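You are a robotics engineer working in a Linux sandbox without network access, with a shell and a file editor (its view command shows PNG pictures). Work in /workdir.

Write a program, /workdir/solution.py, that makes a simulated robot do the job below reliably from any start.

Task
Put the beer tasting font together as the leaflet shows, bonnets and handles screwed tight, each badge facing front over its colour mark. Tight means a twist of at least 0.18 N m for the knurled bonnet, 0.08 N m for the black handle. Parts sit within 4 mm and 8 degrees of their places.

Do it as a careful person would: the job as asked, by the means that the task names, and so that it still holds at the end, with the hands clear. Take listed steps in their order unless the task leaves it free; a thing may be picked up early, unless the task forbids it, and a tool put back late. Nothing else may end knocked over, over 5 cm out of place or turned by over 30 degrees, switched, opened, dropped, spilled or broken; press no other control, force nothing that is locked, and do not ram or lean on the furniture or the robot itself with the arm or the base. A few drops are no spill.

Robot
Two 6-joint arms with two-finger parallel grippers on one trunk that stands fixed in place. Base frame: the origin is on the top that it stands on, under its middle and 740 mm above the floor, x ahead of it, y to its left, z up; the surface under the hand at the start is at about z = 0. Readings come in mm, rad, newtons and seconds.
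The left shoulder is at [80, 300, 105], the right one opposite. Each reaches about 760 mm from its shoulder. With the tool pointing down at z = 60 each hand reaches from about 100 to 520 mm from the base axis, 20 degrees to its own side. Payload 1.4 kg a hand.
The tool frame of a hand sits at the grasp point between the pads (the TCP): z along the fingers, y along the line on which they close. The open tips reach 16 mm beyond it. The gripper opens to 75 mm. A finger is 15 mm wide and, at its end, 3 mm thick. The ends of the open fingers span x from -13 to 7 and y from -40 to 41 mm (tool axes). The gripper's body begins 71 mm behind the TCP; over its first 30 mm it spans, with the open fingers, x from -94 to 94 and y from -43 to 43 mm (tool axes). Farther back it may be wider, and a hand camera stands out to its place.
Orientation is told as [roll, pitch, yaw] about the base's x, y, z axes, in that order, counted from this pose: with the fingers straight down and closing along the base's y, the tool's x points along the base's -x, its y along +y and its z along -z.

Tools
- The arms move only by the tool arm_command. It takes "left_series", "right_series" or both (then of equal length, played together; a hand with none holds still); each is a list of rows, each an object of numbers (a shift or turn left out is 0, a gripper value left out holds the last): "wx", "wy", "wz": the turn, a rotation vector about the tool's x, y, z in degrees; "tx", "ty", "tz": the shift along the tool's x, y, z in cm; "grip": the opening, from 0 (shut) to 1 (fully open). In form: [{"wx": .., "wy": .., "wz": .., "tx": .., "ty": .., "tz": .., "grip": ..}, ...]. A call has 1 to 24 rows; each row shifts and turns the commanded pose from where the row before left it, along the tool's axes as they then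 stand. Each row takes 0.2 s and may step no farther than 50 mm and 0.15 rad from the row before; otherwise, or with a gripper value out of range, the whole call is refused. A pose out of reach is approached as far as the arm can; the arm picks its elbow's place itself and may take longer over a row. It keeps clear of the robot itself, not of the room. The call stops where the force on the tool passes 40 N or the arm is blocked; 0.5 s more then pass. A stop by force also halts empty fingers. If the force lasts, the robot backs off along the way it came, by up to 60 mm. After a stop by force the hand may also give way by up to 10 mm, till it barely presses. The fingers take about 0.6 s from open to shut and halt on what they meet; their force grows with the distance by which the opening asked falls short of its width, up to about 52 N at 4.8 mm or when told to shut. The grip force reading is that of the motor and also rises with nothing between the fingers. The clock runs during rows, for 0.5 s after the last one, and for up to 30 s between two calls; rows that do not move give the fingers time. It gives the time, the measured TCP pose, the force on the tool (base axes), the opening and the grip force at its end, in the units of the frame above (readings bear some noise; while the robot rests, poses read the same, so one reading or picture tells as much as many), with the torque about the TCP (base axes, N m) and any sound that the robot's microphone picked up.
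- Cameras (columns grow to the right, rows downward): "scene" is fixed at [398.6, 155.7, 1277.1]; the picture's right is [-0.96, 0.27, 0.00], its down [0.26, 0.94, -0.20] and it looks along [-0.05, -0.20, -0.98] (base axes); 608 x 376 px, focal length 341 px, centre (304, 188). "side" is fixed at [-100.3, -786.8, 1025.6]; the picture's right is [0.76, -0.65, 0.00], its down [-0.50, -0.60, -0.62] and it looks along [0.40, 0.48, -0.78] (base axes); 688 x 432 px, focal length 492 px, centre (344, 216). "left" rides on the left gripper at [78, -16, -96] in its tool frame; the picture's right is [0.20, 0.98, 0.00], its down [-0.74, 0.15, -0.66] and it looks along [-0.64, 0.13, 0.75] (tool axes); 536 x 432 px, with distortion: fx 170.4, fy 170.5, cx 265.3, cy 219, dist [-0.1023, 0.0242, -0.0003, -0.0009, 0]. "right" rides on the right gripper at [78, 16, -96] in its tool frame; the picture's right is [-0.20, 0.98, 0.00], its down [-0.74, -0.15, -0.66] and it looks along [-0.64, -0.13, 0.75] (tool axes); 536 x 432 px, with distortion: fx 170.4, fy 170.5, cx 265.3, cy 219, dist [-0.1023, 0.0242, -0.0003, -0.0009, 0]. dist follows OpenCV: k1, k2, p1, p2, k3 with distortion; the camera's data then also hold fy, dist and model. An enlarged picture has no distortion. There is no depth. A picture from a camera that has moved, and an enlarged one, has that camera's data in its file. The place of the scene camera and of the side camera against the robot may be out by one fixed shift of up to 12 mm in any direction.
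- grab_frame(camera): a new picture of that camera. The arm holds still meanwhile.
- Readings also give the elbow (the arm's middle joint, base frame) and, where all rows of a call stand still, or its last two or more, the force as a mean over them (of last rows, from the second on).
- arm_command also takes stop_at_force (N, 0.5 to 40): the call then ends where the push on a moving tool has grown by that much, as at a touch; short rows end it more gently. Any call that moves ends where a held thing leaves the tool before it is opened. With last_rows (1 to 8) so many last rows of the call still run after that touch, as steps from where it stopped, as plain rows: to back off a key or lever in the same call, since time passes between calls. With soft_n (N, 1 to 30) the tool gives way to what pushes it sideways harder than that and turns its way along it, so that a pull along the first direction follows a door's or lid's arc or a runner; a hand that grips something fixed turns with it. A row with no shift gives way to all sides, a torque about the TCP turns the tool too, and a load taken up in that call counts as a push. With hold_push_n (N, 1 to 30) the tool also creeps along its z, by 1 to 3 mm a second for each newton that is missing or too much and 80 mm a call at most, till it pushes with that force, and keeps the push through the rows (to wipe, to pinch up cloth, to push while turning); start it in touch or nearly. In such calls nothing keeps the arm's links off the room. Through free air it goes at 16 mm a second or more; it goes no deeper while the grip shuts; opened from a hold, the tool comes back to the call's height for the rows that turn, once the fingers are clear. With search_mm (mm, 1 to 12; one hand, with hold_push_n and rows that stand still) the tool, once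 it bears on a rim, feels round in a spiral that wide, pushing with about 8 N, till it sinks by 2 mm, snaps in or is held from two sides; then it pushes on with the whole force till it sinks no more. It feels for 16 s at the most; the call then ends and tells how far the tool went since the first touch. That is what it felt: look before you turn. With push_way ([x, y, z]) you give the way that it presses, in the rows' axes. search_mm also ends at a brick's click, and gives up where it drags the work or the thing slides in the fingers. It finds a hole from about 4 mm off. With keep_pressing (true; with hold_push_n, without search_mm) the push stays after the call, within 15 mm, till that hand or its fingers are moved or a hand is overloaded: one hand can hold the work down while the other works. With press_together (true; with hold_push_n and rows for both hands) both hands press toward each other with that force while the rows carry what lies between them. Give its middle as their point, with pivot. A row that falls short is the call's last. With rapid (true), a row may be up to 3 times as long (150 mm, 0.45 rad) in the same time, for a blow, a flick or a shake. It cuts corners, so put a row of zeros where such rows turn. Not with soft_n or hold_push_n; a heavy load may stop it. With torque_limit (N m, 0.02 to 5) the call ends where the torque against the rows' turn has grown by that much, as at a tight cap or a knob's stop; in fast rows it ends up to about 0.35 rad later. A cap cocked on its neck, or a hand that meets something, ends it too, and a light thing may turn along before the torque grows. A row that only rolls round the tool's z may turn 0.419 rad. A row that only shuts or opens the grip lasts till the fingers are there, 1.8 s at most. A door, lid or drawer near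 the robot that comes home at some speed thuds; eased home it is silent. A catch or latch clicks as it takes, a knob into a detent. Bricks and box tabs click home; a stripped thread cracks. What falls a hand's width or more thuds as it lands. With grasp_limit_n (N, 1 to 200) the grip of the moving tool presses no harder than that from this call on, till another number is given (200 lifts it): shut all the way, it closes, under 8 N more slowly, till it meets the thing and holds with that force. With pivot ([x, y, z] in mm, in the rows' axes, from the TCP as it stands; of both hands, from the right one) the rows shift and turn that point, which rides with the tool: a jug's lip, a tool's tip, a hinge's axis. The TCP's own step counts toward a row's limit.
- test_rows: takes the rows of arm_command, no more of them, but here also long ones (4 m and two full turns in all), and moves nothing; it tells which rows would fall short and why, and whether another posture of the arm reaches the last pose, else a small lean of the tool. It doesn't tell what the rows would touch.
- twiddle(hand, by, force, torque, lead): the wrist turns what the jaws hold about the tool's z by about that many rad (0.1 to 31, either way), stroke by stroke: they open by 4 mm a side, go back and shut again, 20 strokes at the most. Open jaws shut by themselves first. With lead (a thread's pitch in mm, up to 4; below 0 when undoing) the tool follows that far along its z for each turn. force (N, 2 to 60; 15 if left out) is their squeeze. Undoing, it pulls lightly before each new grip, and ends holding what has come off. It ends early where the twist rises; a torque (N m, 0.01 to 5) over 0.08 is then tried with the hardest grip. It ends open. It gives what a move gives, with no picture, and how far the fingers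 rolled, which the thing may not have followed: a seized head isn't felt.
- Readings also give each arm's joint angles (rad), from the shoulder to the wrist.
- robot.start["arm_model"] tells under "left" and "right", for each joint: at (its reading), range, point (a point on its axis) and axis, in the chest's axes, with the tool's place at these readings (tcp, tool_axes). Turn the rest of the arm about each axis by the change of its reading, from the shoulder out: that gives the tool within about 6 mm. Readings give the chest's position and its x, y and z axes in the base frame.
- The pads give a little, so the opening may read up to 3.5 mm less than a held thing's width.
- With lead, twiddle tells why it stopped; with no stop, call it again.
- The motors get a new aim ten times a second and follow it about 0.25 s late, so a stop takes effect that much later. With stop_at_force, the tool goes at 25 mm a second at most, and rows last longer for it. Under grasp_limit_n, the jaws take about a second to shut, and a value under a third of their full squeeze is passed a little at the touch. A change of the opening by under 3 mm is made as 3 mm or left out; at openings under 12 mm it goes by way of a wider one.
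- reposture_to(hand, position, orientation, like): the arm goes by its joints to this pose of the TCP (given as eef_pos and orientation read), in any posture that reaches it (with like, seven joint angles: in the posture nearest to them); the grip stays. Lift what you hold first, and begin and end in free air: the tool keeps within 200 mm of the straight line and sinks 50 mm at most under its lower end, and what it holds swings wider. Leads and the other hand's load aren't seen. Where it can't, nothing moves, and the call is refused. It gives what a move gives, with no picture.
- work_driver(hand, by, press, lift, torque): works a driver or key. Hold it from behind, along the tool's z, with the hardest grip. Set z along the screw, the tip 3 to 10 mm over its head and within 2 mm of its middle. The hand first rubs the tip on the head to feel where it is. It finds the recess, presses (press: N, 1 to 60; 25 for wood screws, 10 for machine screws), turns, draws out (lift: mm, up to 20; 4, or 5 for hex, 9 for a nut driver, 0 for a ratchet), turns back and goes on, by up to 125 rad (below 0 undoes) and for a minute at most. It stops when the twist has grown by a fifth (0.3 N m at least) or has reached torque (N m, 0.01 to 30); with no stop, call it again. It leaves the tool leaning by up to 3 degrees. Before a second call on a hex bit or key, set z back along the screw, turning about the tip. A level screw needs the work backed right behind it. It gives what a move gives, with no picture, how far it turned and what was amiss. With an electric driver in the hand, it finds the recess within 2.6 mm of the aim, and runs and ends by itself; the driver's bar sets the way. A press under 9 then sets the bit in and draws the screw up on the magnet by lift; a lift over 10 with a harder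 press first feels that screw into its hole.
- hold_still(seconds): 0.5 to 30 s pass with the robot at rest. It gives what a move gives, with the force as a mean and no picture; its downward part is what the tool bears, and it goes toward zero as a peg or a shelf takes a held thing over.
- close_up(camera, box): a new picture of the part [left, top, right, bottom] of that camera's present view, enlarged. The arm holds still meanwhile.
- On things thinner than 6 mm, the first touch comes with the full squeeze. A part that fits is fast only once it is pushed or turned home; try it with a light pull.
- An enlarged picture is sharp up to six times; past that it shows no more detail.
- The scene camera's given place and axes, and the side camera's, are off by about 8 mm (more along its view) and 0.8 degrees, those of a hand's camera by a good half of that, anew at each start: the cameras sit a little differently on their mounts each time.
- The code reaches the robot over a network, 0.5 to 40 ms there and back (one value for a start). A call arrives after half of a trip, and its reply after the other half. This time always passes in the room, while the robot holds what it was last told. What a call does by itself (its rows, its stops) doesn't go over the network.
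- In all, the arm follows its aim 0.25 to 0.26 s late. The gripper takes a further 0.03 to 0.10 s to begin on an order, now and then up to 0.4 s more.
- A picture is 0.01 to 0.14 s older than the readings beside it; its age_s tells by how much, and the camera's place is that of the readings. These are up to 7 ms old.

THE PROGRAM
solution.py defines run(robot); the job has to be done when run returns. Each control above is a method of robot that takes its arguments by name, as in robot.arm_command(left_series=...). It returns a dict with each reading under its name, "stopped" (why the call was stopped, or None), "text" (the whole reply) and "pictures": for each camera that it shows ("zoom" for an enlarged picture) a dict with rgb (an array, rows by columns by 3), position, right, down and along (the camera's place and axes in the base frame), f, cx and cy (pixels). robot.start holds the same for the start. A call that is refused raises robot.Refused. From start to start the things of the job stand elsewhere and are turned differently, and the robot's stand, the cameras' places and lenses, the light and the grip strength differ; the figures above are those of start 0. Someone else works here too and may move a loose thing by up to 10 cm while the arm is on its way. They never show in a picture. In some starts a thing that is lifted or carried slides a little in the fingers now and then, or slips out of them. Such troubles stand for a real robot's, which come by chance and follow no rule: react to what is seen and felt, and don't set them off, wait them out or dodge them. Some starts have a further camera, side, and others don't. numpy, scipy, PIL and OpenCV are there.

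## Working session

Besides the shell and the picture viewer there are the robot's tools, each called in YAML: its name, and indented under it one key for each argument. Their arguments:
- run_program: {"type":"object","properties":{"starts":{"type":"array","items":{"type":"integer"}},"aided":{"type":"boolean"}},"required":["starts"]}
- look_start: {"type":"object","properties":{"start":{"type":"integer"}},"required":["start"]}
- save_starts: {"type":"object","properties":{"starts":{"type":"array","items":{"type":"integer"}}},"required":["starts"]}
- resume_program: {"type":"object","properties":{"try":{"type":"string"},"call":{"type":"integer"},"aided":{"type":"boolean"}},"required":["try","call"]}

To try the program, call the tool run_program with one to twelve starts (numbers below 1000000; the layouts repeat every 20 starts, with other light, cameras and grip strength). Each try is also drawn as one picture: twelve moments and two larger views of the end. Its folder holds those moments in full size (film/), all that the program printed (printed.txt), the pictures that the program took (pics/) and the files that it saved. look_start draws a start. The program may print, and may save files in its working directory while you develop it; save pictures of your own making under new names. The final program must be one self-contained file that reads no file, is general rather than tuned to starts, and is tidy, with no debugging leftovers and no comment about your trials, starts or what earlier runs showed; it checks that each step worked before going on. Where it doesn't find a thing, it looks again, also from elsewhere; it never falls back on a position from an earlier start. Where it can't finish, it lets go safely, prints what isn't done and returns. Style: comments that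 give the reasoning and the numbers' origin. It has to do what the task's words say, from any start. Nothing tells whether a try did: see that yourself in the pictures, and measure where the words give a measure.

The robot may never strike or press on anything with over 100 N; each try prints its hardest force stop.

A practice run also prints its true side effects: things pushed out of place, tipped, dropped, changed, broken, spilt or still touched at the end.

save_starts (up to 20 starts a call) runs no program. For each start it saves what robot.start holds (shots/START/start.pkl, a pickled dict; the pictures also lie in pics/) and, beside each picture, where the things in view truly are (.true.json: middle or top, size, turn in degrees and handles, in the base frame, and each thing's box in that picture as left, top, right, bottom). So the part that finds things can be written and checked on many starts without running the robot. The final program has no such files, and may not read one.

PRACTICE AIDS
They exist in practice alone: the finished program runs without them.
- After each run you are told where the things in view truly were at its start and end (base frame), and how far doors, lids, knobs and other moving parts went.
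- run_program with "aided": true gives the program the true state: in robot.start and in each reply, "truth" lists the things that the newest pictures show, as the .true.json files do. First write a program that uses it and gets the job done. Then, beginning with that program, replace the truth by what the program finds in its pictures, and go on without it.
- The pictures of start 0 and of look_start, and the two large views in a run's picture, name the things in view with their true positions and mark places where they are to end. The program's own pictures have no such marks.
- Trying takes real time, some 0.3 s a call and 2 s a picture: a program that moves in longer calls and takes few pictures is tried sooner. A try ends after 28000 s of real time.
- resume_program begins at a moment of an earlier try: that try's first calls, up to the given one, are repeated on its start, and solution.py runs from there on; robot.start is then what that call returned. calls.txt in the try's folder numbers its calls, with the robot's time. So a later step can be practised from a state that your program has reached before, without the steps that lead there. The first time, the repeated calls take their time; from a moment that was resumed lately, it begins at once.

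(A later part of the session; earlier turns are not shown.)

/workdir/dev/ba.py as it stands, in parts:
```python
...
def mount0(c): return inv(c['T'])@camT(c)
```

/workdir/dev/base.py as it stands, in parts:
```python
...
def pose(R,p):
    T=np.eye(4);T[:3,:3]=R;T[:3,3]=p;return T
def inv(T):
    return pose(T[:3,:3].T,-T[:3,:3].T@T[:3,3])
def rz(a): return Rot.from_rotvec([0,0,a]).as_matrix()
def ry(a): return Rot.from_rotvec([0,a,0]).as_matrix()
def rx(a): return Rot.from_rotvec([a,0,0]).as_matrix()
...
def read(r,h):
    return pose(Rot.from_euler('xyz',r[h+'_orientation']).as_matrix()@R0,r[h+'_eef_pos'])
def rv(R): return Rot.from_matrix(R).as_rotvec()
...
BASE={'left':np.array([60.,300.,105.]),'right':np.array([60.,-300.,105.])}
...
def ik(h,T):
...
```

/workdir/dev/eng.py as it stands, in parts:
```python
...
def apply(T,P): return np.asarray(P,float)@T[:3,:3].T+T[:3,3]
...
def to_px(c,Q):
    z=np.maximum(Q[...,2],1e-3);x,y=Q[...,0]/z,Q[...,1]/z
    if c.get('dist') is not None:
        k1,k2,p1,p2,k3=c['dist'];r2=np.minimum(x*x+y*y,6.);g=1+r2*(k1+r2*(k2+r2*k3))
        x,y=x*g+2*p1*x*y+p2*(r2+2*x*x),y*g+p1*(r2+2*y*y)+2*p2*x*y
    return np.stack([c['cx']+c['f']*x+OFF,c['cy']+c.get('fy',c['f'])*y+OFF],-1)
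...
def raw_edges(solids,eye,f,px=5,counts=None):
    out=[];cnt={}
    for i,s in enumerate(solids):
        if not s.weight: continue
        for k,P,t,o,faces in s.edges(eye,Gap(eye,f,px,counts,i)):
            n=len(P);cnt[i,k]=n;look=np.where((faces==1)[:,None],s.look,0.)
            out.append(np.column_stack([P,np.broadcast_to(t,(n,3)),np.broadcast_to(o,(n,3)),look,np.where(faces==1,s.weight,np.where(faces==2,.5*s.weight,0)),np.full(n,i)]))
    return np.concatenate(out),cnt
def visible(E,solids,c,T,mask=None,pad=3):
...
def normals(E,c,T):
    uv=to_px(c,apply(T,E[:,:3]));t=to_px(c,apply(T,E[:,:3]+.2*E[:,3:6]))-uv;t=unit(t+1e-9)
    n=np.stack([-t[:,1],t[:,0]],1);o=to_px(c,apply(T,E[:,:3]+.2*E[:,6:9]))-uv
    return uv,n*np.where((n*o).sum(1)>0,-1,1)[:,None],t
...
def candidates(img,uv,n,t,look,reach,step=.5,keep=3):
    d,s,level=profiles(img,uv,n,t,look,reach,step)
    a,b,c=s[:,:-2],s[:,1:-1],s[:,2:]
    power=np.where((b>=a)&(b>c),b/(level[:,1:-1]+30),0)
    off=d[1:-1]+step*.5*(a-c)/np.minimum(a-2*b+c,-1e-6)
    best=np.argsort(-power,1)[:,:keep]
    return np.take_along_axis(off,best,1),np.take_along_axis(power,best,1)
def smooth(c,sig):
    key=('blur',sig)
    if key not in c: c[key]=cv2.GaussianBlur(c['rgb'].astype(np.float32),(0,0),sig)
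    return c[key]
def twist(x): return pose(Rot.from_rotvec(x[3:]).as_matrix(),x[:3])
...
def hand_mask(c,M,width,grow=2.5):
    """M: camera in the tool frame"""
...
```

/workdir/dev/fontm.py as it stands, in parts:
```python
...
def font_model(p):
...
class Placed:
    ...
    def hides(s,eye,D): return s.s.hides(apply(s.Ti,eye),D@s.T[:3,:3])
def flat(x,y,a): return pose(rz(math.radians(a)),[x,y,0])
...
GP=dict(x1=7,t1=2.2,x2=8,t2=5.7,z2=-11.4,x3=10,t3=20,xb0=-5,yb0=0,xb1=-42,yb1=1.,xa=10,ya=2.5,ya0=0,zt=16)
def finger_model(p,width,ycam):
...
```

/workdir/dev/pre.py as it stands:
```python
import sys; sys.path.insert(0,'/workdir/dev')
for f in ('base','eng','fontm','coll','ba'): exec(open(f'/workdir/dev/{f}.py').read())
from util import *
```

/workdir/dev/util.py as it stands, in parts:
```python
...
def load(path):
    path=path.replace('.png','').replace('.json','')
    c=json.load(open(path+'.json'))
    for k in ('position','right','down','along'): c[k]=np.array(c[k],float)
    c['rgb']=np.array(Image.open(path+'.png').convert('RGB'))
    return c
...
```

```bash
cd /workdir; cat > dev/fit.py <<'E'
def pixel_jacobian(c,T,P,n,B):
    """pixels along n per mm / rad of a twist in frame B (given in the thing's axes)"""
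    Q=apply(T,P);uv=to_px(c,Q);TB=T@B
    G=np.stack([((to_px(c,Q+.01*e)-uv)*n).sum(1)/.01 for e in TB[:3,:3].T],1)
    return np.hstack([G,np.cross(apply(inv(B),P),G)])
def fit(pics,solids,W0,sigma,reaches,B=np.eye(4),x0=None,px=5,others=()):
    x=np.zeros(6) if x0 is None else np.array(x0,float);prior=np.diag(1/np.square(sigma));Bi=inv(B);E={}
    for step,reach in enumerate(reaches):
        W=W0@B@twist(x)@Bi;rows=[]
        for k,c in enumerate(pics):
            T=inv(c['C'])@W
            if step in (0,len(reaches)//2):
                e=raw_edges(solids,inv(T)[:3,3],c['f'],px)[0];e=e[visible(e,solids,c,T,c.get('mask'))]
                D=apply(W,e[:,:3])-c['C'][:3,3]
                for s in others:
                    keep=~s.hides(c['C'][:3,3],D);e,D=e[keep],D[keep]
                E[k]=e
            e=E[k]
            if len(e)<3: continue
            uv,n,t=normals(e,c,T);rc=max(1.5,reach*c['f']/1000)
            off,pw=candidates(smooth(c,round(max(.7,rc/8),1)),uv,n,t,e[:,9:12],rc,step=max(.5,rc/16))
            rows.append((pixel_jacobian(c,T,e[:,:3],n,B),off,pw,e[:,12],np.full(len(e),rc),e[:,13]))
        if not rows: return dict(W=W,x=x,score=0,n=0,cov=np.linalg.inv(prior),hits=0)
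        J,off,pw,w0,rc,ids=[np.concatenate(a) for a in zip(*rows)];d=np.zeros(6);i=np.arange(len(J))
        for it in range(6):
            s=rc*(.6 if it<2 else .3);r=off-(J@d)[:,None]
            b=(np.minimum(pw,.12)*np.exp(-.5*(r/s[:,None])**2)).argmax(1);r=r[i,b]
            good=np.clip((pw[i,b]-.008)/.04,0,1);w=good*w0/(1+(r/s)**2)**2/(4*s*s)
            H=J.T@(J*w[:,None])+prior;d=np.linalg.solve(H,J.T@(off[i,b]*w)-prior@x)
        X=twist(x)@twist(d);x=np.r_[X[:3,3],rv(X[:3,:3])]
    hit=np.clip((pw[i,b]-.008)/.02,0,1)*np.exp(-.5*(r/np.maximum(.7,rc/3))**2)
    return dict(W=W0@B@twist(x)@Bi,x=x,score=hit@w0/w0.sum(),hits=hit@w0,n=len(J),cov=np.linalg.inv(H),hit=hit,ids=ids,w=w0)
def gradients(c,sig):
    key=('grad',sig)
    if key not in c:
        im=smooth(c,sig);k=sig/(im.mean(2,keepdims=True)+30)
        c[key]=np.stack([np.gradient(im,axis=1)*k,np.gradient(im,axis=0)*k],2)
    return c[key]
def sweep(c,solids,W0,X,B=np.eye(4),sig=1.5,px=8,top=4,apart=None):
    T=inv(c['C'])@W0;e=raw_edges(solids,inv(T)[:3,3],c['f'],px)[0];e=e[visible(e,solids,c,T,c.get('mask'))]
    if len(e)<5: return []
    if len(e)>400: e=e[np.linspace(0,len(e)-1,400).astype(int)]
    _,n,_=normals(e,c,T);G=gradients(c,sig);h,w=G.shape[:2];P=apply(inv(B),e[:,:3]);TB=T@B;signed=np.any(e[:,9:12]!=0,1);score=[]
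    for k in range(0,len(X),1000):
        x=X[k:k+1000];Q=np.einsum('hij,nj->hni',Rot.from_rotvec(x[:,3:]).as_matrix(),P)+x[:,None,:3]
        U=to_px(c,apply(TB,Q)).round().astype(int);u,v=U[...,0].clip(0,w-1),U[...,1].clip(0,h-1)
        g=np.einsum('hnij,ni->hnj',G[v,u],n)
        s=np.where(signed,(g*e[:,9:12]).sum(2),.5*np.abs(g.mean(2)))
        score.append((np.clip(s,-.03,.1)*(u==U[...,0])*(v==U[...,1]))@e[:,12])
    score=np.concatenate(score);out=[]
    for _ in range(top):
        k=score.argmax();out.append(X[k]);score[(np.abs(X-X[k])<=apart).all(1)]=-1e9
    return out
def grid(*axes):
    return np.stack(np.meshgrid(*[np.arange(-int(a[0]/a[1]),int(a[0]/a[1])+1)*a[1] if a else [0.] for a in axes],indexing='ij'),-1).reshape(-1,len(axes)).astype(float)
E
sed -i "s/'fontm','coll'/'fontm','fit','coll'/" dev/pre.py
cat > dev/t3.py <<'E'
exec(open('dev/pre.py').read())
P,_,_=pickle.load(open('dev/font3.pkl','rb'))
GP.update(t1=3.34,x2=9.58,t2=7.16,z2=-15.94,x3=11.6,t3=19.45,xb0=-6.17,yb0=-.31,xb1=-50.5,yb1=2.22,xa=15.3,ya=2.42,ya0=-.75)
def calib(pics):
    M0=mount0(pics[0]);T=inv(M0)
    G=grid((13,1),(10,1),(13,1));sc=np.zeros(len(G))
    for c in pics:
        S=finger_model(GP,c['width'],M0[1,3]);E,_=raw_edges(S,M0[:3,3],c['f'],12);uv,n,t=normals(E,c,T)
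        g=np.log(smooth(c,2.5).mean(2)+10);gy,gx=np.gradient(g)
        U=to_px(c,apply(T,E[None,:,:3]-G[:,None])).round().astype(int);x=U[...,0].clip(0,535);y=U[...,1].clip(0,431)
        sc+=(np.clip(-(gx[y,x]*n[:,0]+gy[y,x]*n[:,1]),-.02,.06)*E[:,12]).sum(1)
    return pose(np.eye(3),G[sc.argmax()])@M0
out={}
F=flat(445,-150,0.3);S=[Placed(s,F) for s in font_model(P)]
for d in sorted(glob.glob('runs/008*')):
    L=pickle.load(open(d+'/log.pkl','rb'))
    for h in BASE:
        M=calib([c for c in L if c['hand']==h and c.get('cal')]);V=[c for c in L if c['hand']==h and 'n' in c];res=[];t0=time.time()
        for a,b in zip(V[::2],V[1::2]):
            for c in (a,b): c['C']=c['T']@M;c['mask']=hand_mask(c,M,c['width'])
            B=a['C'];st=math.radians(1)
            xs=sweep(a,S,np.eye(4),grid(0,0,0,(8*st,st),(8*st,st),(6*st,2*st)),B,sig=2,apart=2.5*st,top=3)
            fs=[fit([a],S,np.eye(4),[15]*3+[.1]*3,(50,35,20,12),B,x) for x in xs]
            f=max(fs,key=lambda f:f['hits']);f=fit([a,b],S,np.eye(4),[15]*3+[.1]*3,(12,8,5,4),B,f['x'])
            Tt=inv(f['W'])@a['T'];res.append((a['q'],a['T'],Tt,f['score'],f['n']))
            for c in (a,b):
                for k in [k for k in c if isinstance(k,tuple)]: del c[k]
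        out[d,h]=(M,res);print(d,h,M[:3,3],round(time.time()-t0),' '.join(f"{r[3]:.2f}" for r in res))
pickle.dump(out,open('dev/fix1.pkl','wb'))
for k in list(out)[:2]:
    for q,T,Tt,s,n in out[k][1][:12]: print(q,Tt[:3,3]-T[:3,3],np.degrees(rv(Tt[:3,:3]@T[:3,:3].T)),round(s,2))
E
python3 dev/t3.py
```

```text
runs/008_start0 left [ 84.78 -13.89 -96.18] 7 0.69 0.75 0.74 0.71 0.78 0.75 0.72 0.72 0.81 0.74 0.75 0.74 0.75 0.71 0.74 0.84 0.80 0.69 0.80 0.85 0.76 0.68
runs/008_start0 right [ 82.16  17.29 -99.67] 6 0.80 0.79 0.80 0.80 0.77 0.81 0.75 0.84 0.77 0.81 0.80 0.78 0.78 0.75 0.77 0.77 0.82 0.76 0.79 0.74 0.79 0.80
runs/008_start20 left [ 74.   -15.06 -92.38] 7 0.63 0.70 0.71 0.65 0.75 0.71 0.68 0.67 0.75 0.71 0.75 0.67 0.64 0.57 0.69 0.80 0.78 0.65 0.73 0.80 0.71 0.57
runs/008_start20 right [  87.36   19.7  -101.63] 6 0.75 0.73 0.77 0.73 0.70 0.72 0.68 0.78 0.71 0.71 0.73 0.70 0.67 0.69 0.70 0.67 0.75 0.69 0.71 0.68 0.68 0.77
runs/008_start40 left [ 80.   -13.3  -92.27] 6 0.68 0.75 0.72 0.67 0.75 0.72 0.69 0.69 0.78 0.72 0.73 0.69 0.69 0.63 0.72 0.79 0.77 0.67 0.75 0.83 0.73 0.59
runs/008_start40 right [ 82.46  18.55 -99.39] 6 0.80 0.79 0.80 0.80 0.76 0.79 0.75 0.84 0.77 0.80 0.77 0.77 0.77 0.77 0.78 0.77 0.81 0.76 0.78 0.75 0.77 0.79
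runs/008_start60 left [ 75.06 -15.96 -90.45] 6 0.72 0.77 0.74 0.68 0.80 0.74 0.72 0.73 0.81 0.75 0.77 0.72 0.74 0.64 0.73 0.83 0.79 0.68 0.77 0.85 0.74 0.64
runs/008_start60 right [ 86.51  16.38 -99.46] 7 0.78 0.78 0.77 0.79 0.75 0.75 0.73 0.81 0.74 0.76 0.77 0.73 0.71 0.69 0.74 0.74 0.78 0.71 0.74 0.70 0.73 0.77
[-0.64 -0.45  2.23  0.24 -0.01 -0.01] [  1.66   2.12 -15.43] [ 4.43 -0.06 -0.28] 0.69
[-0.96 -0.12  1.84  0.33 -0.04  0.04] [  5.09   5.22 -18.59] [ 4.65 -1.69 -0.31] 0.75
[-0.59 -0.18  2.17  0.28  0.12  0.21] [  1.22   3.85 -11.84] [ 3.99  0.55 -0.96] 0.74
[-1.03 -0.64  2.52  0.09 -0.25 -0.1 ] [  6.25   3.46 -16.36] [ 5.21 -1.12  0.14] 0.71
[-1.05  0.18  1.35  1.07 -0.21 -0.17] [  4.99   6.76 -12.53] [ 4.46 -1.04 -1.75] 0.78
[-1.18 -0.11  2.09  0.55 -0.31 -0.39] [  8.79   6.61 -13.59] [ 4.91 -1.53 -1.28] 0.75
[-0.82 -0.33  2.24  0.15  0.34  0.17] [  5.26   3.08 -15.43] [ 3.85 -0.88 -0.17] 0.72
[-1.08 -0.21  2.18  0.52 -0.41 -0.51] [  6.18   6.95 -11.26] [ 5.24 -0.49 -1.03] 0.72
[-1.12  0.33  1.13  1.06 -0.39 -0.58] [  4.94   7.3  -14.5 ] [ 5.07 -1.13 -1.49] 0.81
[-1.2  -0.29  2.13  0.74 -0.54 -0.68] [  6.82   6.73 -10.61] [ 5.44 -0.67 -1.13] 0.74
[-1.   -0.02  1.93  0.75 -0.32 -0.64] [  4.28   5.93 -11.07] [ 4.79 -0.36 -1.92] 0.75
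[-0.67  0.09  1.57  1.19  0.19  0.69] [ 0.94  3.33 -4.45] [ 3.02  0.22 -2.11] 0.74
[ 0.55 -0.7   2.17  1.06  0.18  0.24] [ -1.39  -3.26 -12.28] [-0.71  2.01  3.18] 0.8
[ 1.22 -0.27  1.54  1.46  0.73  1.05] [ -3.2   -6.92 -16.11] [-3.54  1.92  2.09] 0.79
[ 0.89 -0.35  2.27  0.76  0.55  0.75] [ -0.68  -7.05 -12.17] [-2.14  2.84  2.53] 0.8
[ 0.13 -0.93  2.02  1.19  0.25  0.21] [ -0.71   1.22 -13.58] [0.1  1.14 3.06] 0.8
[-0.14 -0.54  2.03  1.3  -0.25 -0.72] [ 2.35  2.67 -7.58] [2.19 0.81 2.22] 0.77
[ 0.34 -0.56  2.15  1.24 -0.24 -0.56] [-0.23 -1.45 -9.28] [1.04 1.2  2.3 ] 0.81
[ 0.62 -0.99  2.53  0.56 -0.22 -0.13] [ -0.17  -5.09 -14.13] [-1.84  0.88  2.91] 0.75
[ 1.15 -0.63  1.98  0.93  0.46  0.45] [ -1.83  -6.14 -17.94] [-3.55  0.55  2.98] 0.84
[ 0.87 -1.1   2.45  0.6   0.28  0.27] [ -0.72  -3.65 -16.48] [-2.86 -0.2   3.18] 0.77
[ 0.28 -0.45  1.81  1.33  0.2   0.39] [ -2.39  -0.24 -10.36] [0.82 2.06 2.89] 0.81
[ 1.21 -0.53  1.92  0.86  0.85  0.41] [ -1.18  -3.47 -17.57] [-4.08  0.7   2.79] 0.8
[ 1.43 -0.88  2.4   0.63  0.71  0.39] [  2.58  -6.55 -17.86] [-4.41 -0.27  2.77] 0.78
```

```bash
cd /workdir; cat > dev/t4.py <<'E'
exec(open('dev/pre.py').read())
out=pickle.load(open('dev/fix1.pkl','rb'))
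def frames(h,q):
    R=rz(q[0]);p=BASE[h].copy();ax=[(p,R[:,2])];p=p+R@[20,0,0];ax.append((p,R[:,1]))
    R=R@ry(q[1]);p=p+R@[0,0,264];ax.append((p,R[:,1]))
    R=R@ry(q[2]);p=p+R@[-60,0,245];ax.append((p,R[:,1]))
    R=R@ry(q[3]);p=p+R@[0,0,74];ax.append((p,R[:,0]))
    R=R@rx(q[4]);ax.append((p,R[:,2]));R=R@rz(q[5]);return ax,pose(R,p+R@[44,0,166.3])
def grav(h,q):
    ax,T=frames(h,q);ms=[(1,(ax[1][0]+ax[2][0])/2,1.2),(2,(ax[2][0]+ax[3][0])/2,.9),(3,ax[4][0],.45),(4,ax[4][0]+ax[5][1]*35,.4),(5,apply(T,[-40,0,-90]),.65)]
    return np.array([sum(np.cross(c-ax[j][0],[0,0,-9.81e-3*m])@ax[j][1] for k,c,m in ms if k>=j) for j in range(6)])
np.set_printoptions(precision=2)
for k in list(out)[:3]:
    h=k[1];print(k)
    for q,T,Tt,s,n in out[k][1][:13]:
        q0=ik(h,T);print(q0,grav(h,q0),np.degrees(ik(h,Tt)-q0), np.abs(q0-q).max().round(3))
E
python3 dev/t4.py
```

```text
('runs/008_start0', 'left')
[-0.64 -0.45  2.24  0.24 -0.01 -0.01] [0.   2.95 6.35 1.53 0.   0.  ] [-0.97  1.61  0.69  0.24 -2.24  2.86] 0.003
[-0.96 -0.12  1.84  0.33 -0.04  0.04] [ 0.    5.39  6.31  1.51  0.01 -0.  ] [-0.09  1.16  1.31  0.19 -1.74  3.66] 0.002
[-0.59 -0.18  2.17  0.28  0.12  0.21] [ 0.    4.65  6.03  1.29 -0.04 -0.  ] [-0.4   2.05 -0.75  1.66 -1.57  2.62] 0.002
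[-1.03 -0.64  2.52  0.08 -0.25 -0.1 ] [ 0.    1.73  6.37  1.56  0.06 -0.  ] [ 0.05  2.77  0.41 -0.17 -1.56  3.4 ] 0.002
[-1.05  0.18  1.35  1.07 -0.21 -0.18] [ 0.    6.85  5.48  0.86  0.11 -0.  ] [ 0.02  1.26  0.85  0.52 -1.83  3.17] 0.002
[-1.17 -0.11  2.09  0.54 -0.31 -0.39] [ 0.    4.86  5.72  0.96  0.15 -0.  ] [ 0.56  2.7  -0.15  0.23 -1.72  3.58] 0.002
[-0.82 -0.33  2.25  0.15  0.34  0.17] [ 0.    3.77  6.26  1.46 -0.1   0.  ] [-0.09  2.06 -0.32  1.45 -1.57  3.02] 0.002
[-1.08 -0.21  2.18  0.51 -0.41 -0.51] [0.   4.14 5.76 1.   0.19 0.  ] [ 0.47  2.75 -0.68  1.02 -1.47  3.19] 0.002
[-1.12  0.33  1.12  1.07 -0.4  -0.58] [0.   8.   5.48 0.95 0.19 0.  ] [ 0.07  1.19  0.98  0.56 -1.79  3.38] 0.002
[-1.2  -0.29  2.13  0.74 -0.54 -0.68] [ 0.    3.46  5.67  0.85  0.26 -0.  ] [ 0.68  2.63 -0.22  0.64 -1.34  3.38] 0.001
[-1.   -0.02  1.93  0.75 -0.32 -0.64] [0.   5.42 5.57 0.77 0.16 0.  ] [-0.02  2.5  -0.63  0.95 -1.74  3.15] 0.001
[-0.67  0.09  1.57  1.19  0.19  0.69] [ 0.    5.94  5.23  0.46 -0.1  -0.  ] [-0.54  1.66 -1.13  1.91 -1.73  2.12] 0.001
[-0.56 -0.32  1.8   0.6   0.28  0.16] [ 0.    3.58  6.03  1.46 -0.08 -0.  ] [-0.43  0.02  2.19 -0.11 -1.67  2.92] 0.002
('runs/008_start0', 'right')
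[ 0.55 -0.7   2.17  1.06  0.18  0.24] [ 0.    0.48  5.51  0.97 -0.09  0.  ] [-2.88  0.13  2.11 -0.84 -3.8  -4.79] 0.001
[ 1.22 -0.27  1.54  1.46  0.73  1.05] [ 0.    2.72  4.76  0.61 -0.37 -0.  ] [-0.63 -0.89  3.69 -0.82 -1.53 -3.05] 0.002
[ 0.89 -0.35  2.27  0.76  0.55  0.75] [ 0.    2.85  5.51  0.71 -0.28  0.  ] [-2.13  0.86  1.34 -0.95 -2.76 -4.42] 0.002
[ 0.13 -0.92  2.02  1.19  0.25  0.21] [ 0.   -1.3   4.91  1.26 -0.1   0.  ] [-4.44 -1.49  3.25 -1.6  -5.79 -4.86] 0.004
[-0.14 -0.54  2.03  1.3  -0.25 -0.71] [0.   1.16 5.15 0.57 0.13 0.  ] [-1.52  1.31  1.05 -0.41 -3.18 -2.96] 0.003
[ 0.34 -0.56  2.15  1.24 -0.24 -0.56] [ 0.    1.06  5.21  0.5   0.13 -0.  ] [-2.29  0.67  1.76 -0.55 -2.66 -4.13] 0.001
[ 0.62 -0.99  2.53  0.55 -0.22 -0.13] [ 0.   -0.37  6.11  1.45  0.07  0.  ] [-4.09  0.89  1.46  0.68 -5.39 -4.77] 0.002
[ 1.15 -0.63  1.98  0.93  0.46  0.45] [ 0.    1.    5.56  1.24 -0.17 -0.  ] [-1.32 -1.01  3.23 -0.45 -2.57 -3.95] 0.001
[ 0.87 -1.1   2.45  0.6   0.28  0.27] [ 0.   -1.04  5.89  1.56 -0.06 -0.  ] [-4.19 -1.6   2.89 -0.4  -6.04 -4.83] 0.001
[ 0.28 -0.45  1.81  1.33  0.2   0.39] [ 0.    1.7   5.07  0.71 -0.1   0.  ] [-1.78 -0.07  2.14 -0.94 -3.17 -3.72] 0.001
[ 1.21 -0.53  1.91  0.86  0.85  0.41] [ 0.    1.66  5.56  1.16 -0.29  0.  ] [-0.65 -1.23  3.79 -1.57 -2.14 -4.17] 0.003
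[ 1.43 -0.88  2.4   0.63  0.71  0.39] [ 0.   -0.05  5.92  1.3  -0.22  0.  ] [-2.95 -1.14  2.86 -0.63 -4.19 -5.15] 0.001
[ 0.17 -0.73  2.08  1.41 -0.33 -0.68] [ 0.   -0.24  4.94  0.62  0.17  0.  ] [-2.75  0.29  1.79 -0.1  -3.31 -4.8 ] 0.002
('runs/008_start20', 'left')
[-0.64 -0.46  2.23  0.25 -0.01 -0.01] [ 0.    2.92  6.35  1.53  0.   -0.  ] [-0.25  2.03  0.65  0.17 -1.    3.23] 0.001
[-0.96 -0.13  1.83  0.35 -0.04  0.04] [ 0.    5.31  6.3   1.51  0.01 -0.  ] [ 0.23  2.01  0.08  1.21 -0.94  3.66] 0.001
[-0.59 -0.18  2.16  0.29  0.12  0.21] [ 0.    4.64  6.04  1.29 -0.04 -0.  ] [-0.4   2.89 -0.89  1.11 -1.1   2.78] 0.002
[-1.03 -0.63  2.51  0.08 -0.25 -0.1 ] [ 0.    1.8   6.36  1.55  0.06 -0.  ] [ 0.72  3.6  -0.39  0.35 -0.42  3.49] 0.001
[-1.05  0.19  1.33  1.08 -0.22 -0.18] [ 0.    6.92  5.48  0.86  0.11 -0.  ] [ 0.35  2.31 -0.39  1.36 -1.21  3.33] 0.003
[-1.17 -0.1   2.09  0.54 -0.3  -0.39] [ 0.    4.91  5.72  0.96  0.14 -0.  ] [ 0.9   3.54 -0.58  0.2  -1.08  3.81] 0.002
[-0.82 -0.32  2.24  0.16  0.34  0.18] [ 0.    3.84  6.25  1.45 -0.1   0.  ] [-0.28  2.93 -0.92  1.7  -1.44  3.39] 0.002
[-1.08 -0.21  2.18  0.52 -0.41 -0.52] [0.   4.17 5.75 0.99 0.19 0.  ] [ 0.94  3.21 -1.13  1.2  -0.34  3.71] 0.002
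[-1.12  0.35  1.09  1.09 -0.4  -0.58] [0.   8.11 5.44 0.95 0.19 0.  ] [ 0.48  1.7   0.43  0.82 -0.92  3.64] 0.001
[-1.22 -0.28  2.12  0.76 -0.55 -0.7 ] [ 0.    3.5   5.66  0.83  0.27 -0.  ] [ 1.63  3.03 -0.72  0.74  0.08  4.1 ] 0.001
[-1.02 -0.02  1.92  0.76 -0.32 -0.65] [0.   5.39 5.56 0.76 0.16 0.  ] [ 0.67  2.99 -0.98  0.99 -0.65  3.67] 0.001
[-0.67  0.1   1.57  1.19  0.19  0.68] [ 0.    6.01  5.24  0.47 -0.1  -0.  ] [-1.05  2.09 -0.14  0.58 -1.94  2.01] 0.001
[-0.55 -0.32  1.8   0.6   0.3   0.16] [ 0.    3.58  6.02  1.46 -0.09  0.  ] [-0.8   1.39  0.75  0.87 -1.69  2.92] 0.003
```

```bash
cd /workdir; ls; ls dev; wc -l dev/*.py; cat dev/base.py
```

```text
dev
pics
runs
shots
solution.py
start0
ba.py
base.py
coll.py
e1.py
e2.py
e3.py
e4.py
e5.py
eng.py
fit.py
fix1.pkl
font1.pkl
font2.pkl
font3.pkl
fontm.py
m0.pkl
pre.py
t1.py
t2.py
t3.py
t4.py
util.py
   54 dev/ba.py
   90 dev/base.py
   21 dev/coll.py
   25 dev/e1.py
   21 dev/e2.py
   25 dev/e3.py
   11 dev/e4.py
   25 dev/e5.py
  142 dev/eng.py
   55 dev/fit.py
   60 dev/fontm.py
    3 dev/pre.py
   23 dev/t1.py
   40 dev/t2.py
   31 dev/t3.py
   16 dev/t4.py
   32 dev/util.py
  674 total
import math, time, json, pickle, os
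import numpy as np, cv2
from scipy.spatial.transform import Rotation as Rot
np.set_printoptions(precision=2,suppress=True,linewidth=200)
R0=np.diag([-1.,1.,-1.])
def pose(R,p):
    T=np.eye(4);T[:3,:3]=R;T[:3,3]=p;return T
def inv(T):
    return pose(T[:3,:3].T,-T[:3,:3].T@T[:3,3])
def rz(a): return Rot.from_rotvec([0,0,a]).as_matrix()
def ry(a): return Rot.from_rotvec([0,a,0]).as_matrix()
def rx(a): return Rot.from_rotvec([a,0,0]).as_matrix()
def tool(p,az=0,tilt=0,roll=0):
    return pose(rz(math.radians(az))@ry(-math.radians(tilt))@R0@rz(math.radians(roll)),p)
def read(r,h):
    return pose(Rot.from_euler('xyz',r[h+'_orientation']).as_matrix()@R0,r[h+'_eef_pos'])
def rv(R): return Rot.from_matrix(R).as_rotvec()
def rows_to(A,B,step=30,turn=0.12):
    d=B[:3,3]-A[:3,3];w=rv(A[:3,:3].T@B[:3,:3])
    n=max(1,int(math.ceil(max(np.linalg.norm(d)/step,np.linalg.norm(w)/turn))))
    out=[];R=A[:3,:3]
    for i in range(n):
        t=R.T@d/n/10;a=np.degrees(w/n)
        out.append(dict(tx=t[0],ty=t[1],tz=t[2],wx=a[0],wy=a[1],wz=a[2]))
        R=R@Rot.from_rotvec(w/n).as_matrix()
    return [{k:float(v) for k,v in o.items()} for o in out]
BASE={'left':np.array([60.,300.,105.]),'right':np.array([60.,-300.,105.])}
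LIM=np.array([[-2.5,2.5],[-1.536,2.059],[0.035,3.054],[-1.536,1.536],[-1.536,1.536],[-2.059,2.059]])
def fk(h,q):
    R=rz(q[0]);p=BASE[h]+R@[20,0,0]
    R=R@ry(q[1]);p=p+R@[0,0,264]
    R=R@ry(q[2]);p=p+R@[-60,0,245]
    R=R@ry(q[3]);p=p+R@[0,0,74]
    R=R@rx(q[4])@rz(q[5])
    return pose(R,p+R@[44,0,166.3])
def ik(h,T):
    R=T[:3,:3];W=T[:3,3]-R@[44,0,166.3]-BASE[h]
    q0=math.atan2(W[1],W[0]);R1=rz(q0).T@R;z=R1[:,2]
    q4=-math.asin(np.clip(z[1],-1,1));s=math.atan2(z[0],z[2])%(2*math.pi)
    M=(ry(s)@rx(q4)).T@R1;q5=math.atan2(M[1,0],M[0,0])
    r=math.hypot(W[0],W[1])-20-74*math.sin(s);zz=W[2]-74*math.cos(s)
    L=math.hypot(60,245);c=(r*r+zz*zz-264**2-L*L)/(2*264*L)
    if abs(c)>1: return None
    e=math.acos(c);q1=math.atan2(r,zz)-math.atan2(L*math.sin(e),264+L*math.cos(e))
    q2=e+math.atan2(60,245)
    return np.array([q0,q1,q2,s-q1-q2,q4,q5])
def margin(h,T):
    q=ik(h,T)
    if q is None: return -1
    return min((q-LIM[:,0]).min(),(LIM[:,1]-q).min(),q[2]-0.24-0.25)
def joints(r,h):
    a=r[h+'_joint angles'];s=-1 if h=='left' else 1
    return np.array([s*a[0],a[1],a[3],a[4],s*(a[5]-math.pi/2),s*a[6]])
class Arm:
    def __init__(s,robot,h):
        s.robot=robot;s.h=h;s.r=robot.start;s.cmd=read(s.r,h);s.log=[]
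    def send(s,rows,**k):
        for i in range(0,len(rows),24):
            s.r=s.robot.arm_command(**{s.h+'_series':rows[i:i+24]},**k)
            if s.r['stopped']:
                print('STOP',s.r['stopped'][:100]);s.cmd=s.T();break
        return s.r
    def go(s,*Ts,grip=None,step=40,turn=0.14,rest=0,**k):
        rows=[]
        for T in Ts:
            if margin(s.h,T)<0: print('unreach',T[:3,3],ik(s.h,T))
            rows+=rows_to(s.cmd,T,step,turn);s.cmd=T.copy()
        if grip is not None: rows[0]['grip']=grip
        return s.send(rows+[{}]*rest,**k)
    def T(s): return read(s.r,s.h)
    def shot(s,box=None,cam=None):
        cam=cam or s.h
        r=s.robot.grab_frame(camera=cam) if box is None else s.robot.close_up(camera=cam,box=[int(b) for b in box])
        p=list(r['pictures'].values())[0];p['q']=joints(s.r,s.h);p['T']=s.T();p['hand']=s.h;p['cam']=cam;p['truth']=r.get('truth');p['width']=s.r[s.h+'_gripper_width']
        s.log.append(p);return p
def project(c,P):
    P=np.atleast_2d(P)-c['position'];z=P@c['along'];x=P@c['right']/z;y=P@c['down']/z
    if c.get('dist') is not None:
        k1,k2,p1,p2,k3=c['dist'];r2=x*x+y*y;g=1+k1*r2+k2*r2*r2+k3*r2**3
        x,y=x*g+2*p1*x*y+p2*(r2+2*x*x),y*g+p1*(r2+2*y*y)+2*p2*x*y
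    return np.stack([c['cx']+c['f']*x,c['cy']+c.get('fy',c['f'])*y],1)

def camT(p): return pose(np.stack([p['right'],p['down'],p['along']],1),p['position'])
def zoom(A,P,z):
    p=A.robot.start['pictures'][A.h]
    C=A.T()@inv(read(A.robot.start,A.h))@camT(p)
    c=dict(p,right=C[:3,0],down=C[:3,1],along=C[:3,2],position=C[:3,3])
    u,v=project(c,P)[0];w,h=268/z,216/z
    u=min(max(u,w),536-w);v=min(max(v,h),432-h)
    return A.shot([u-w,v-h,u+w,v+h])
```

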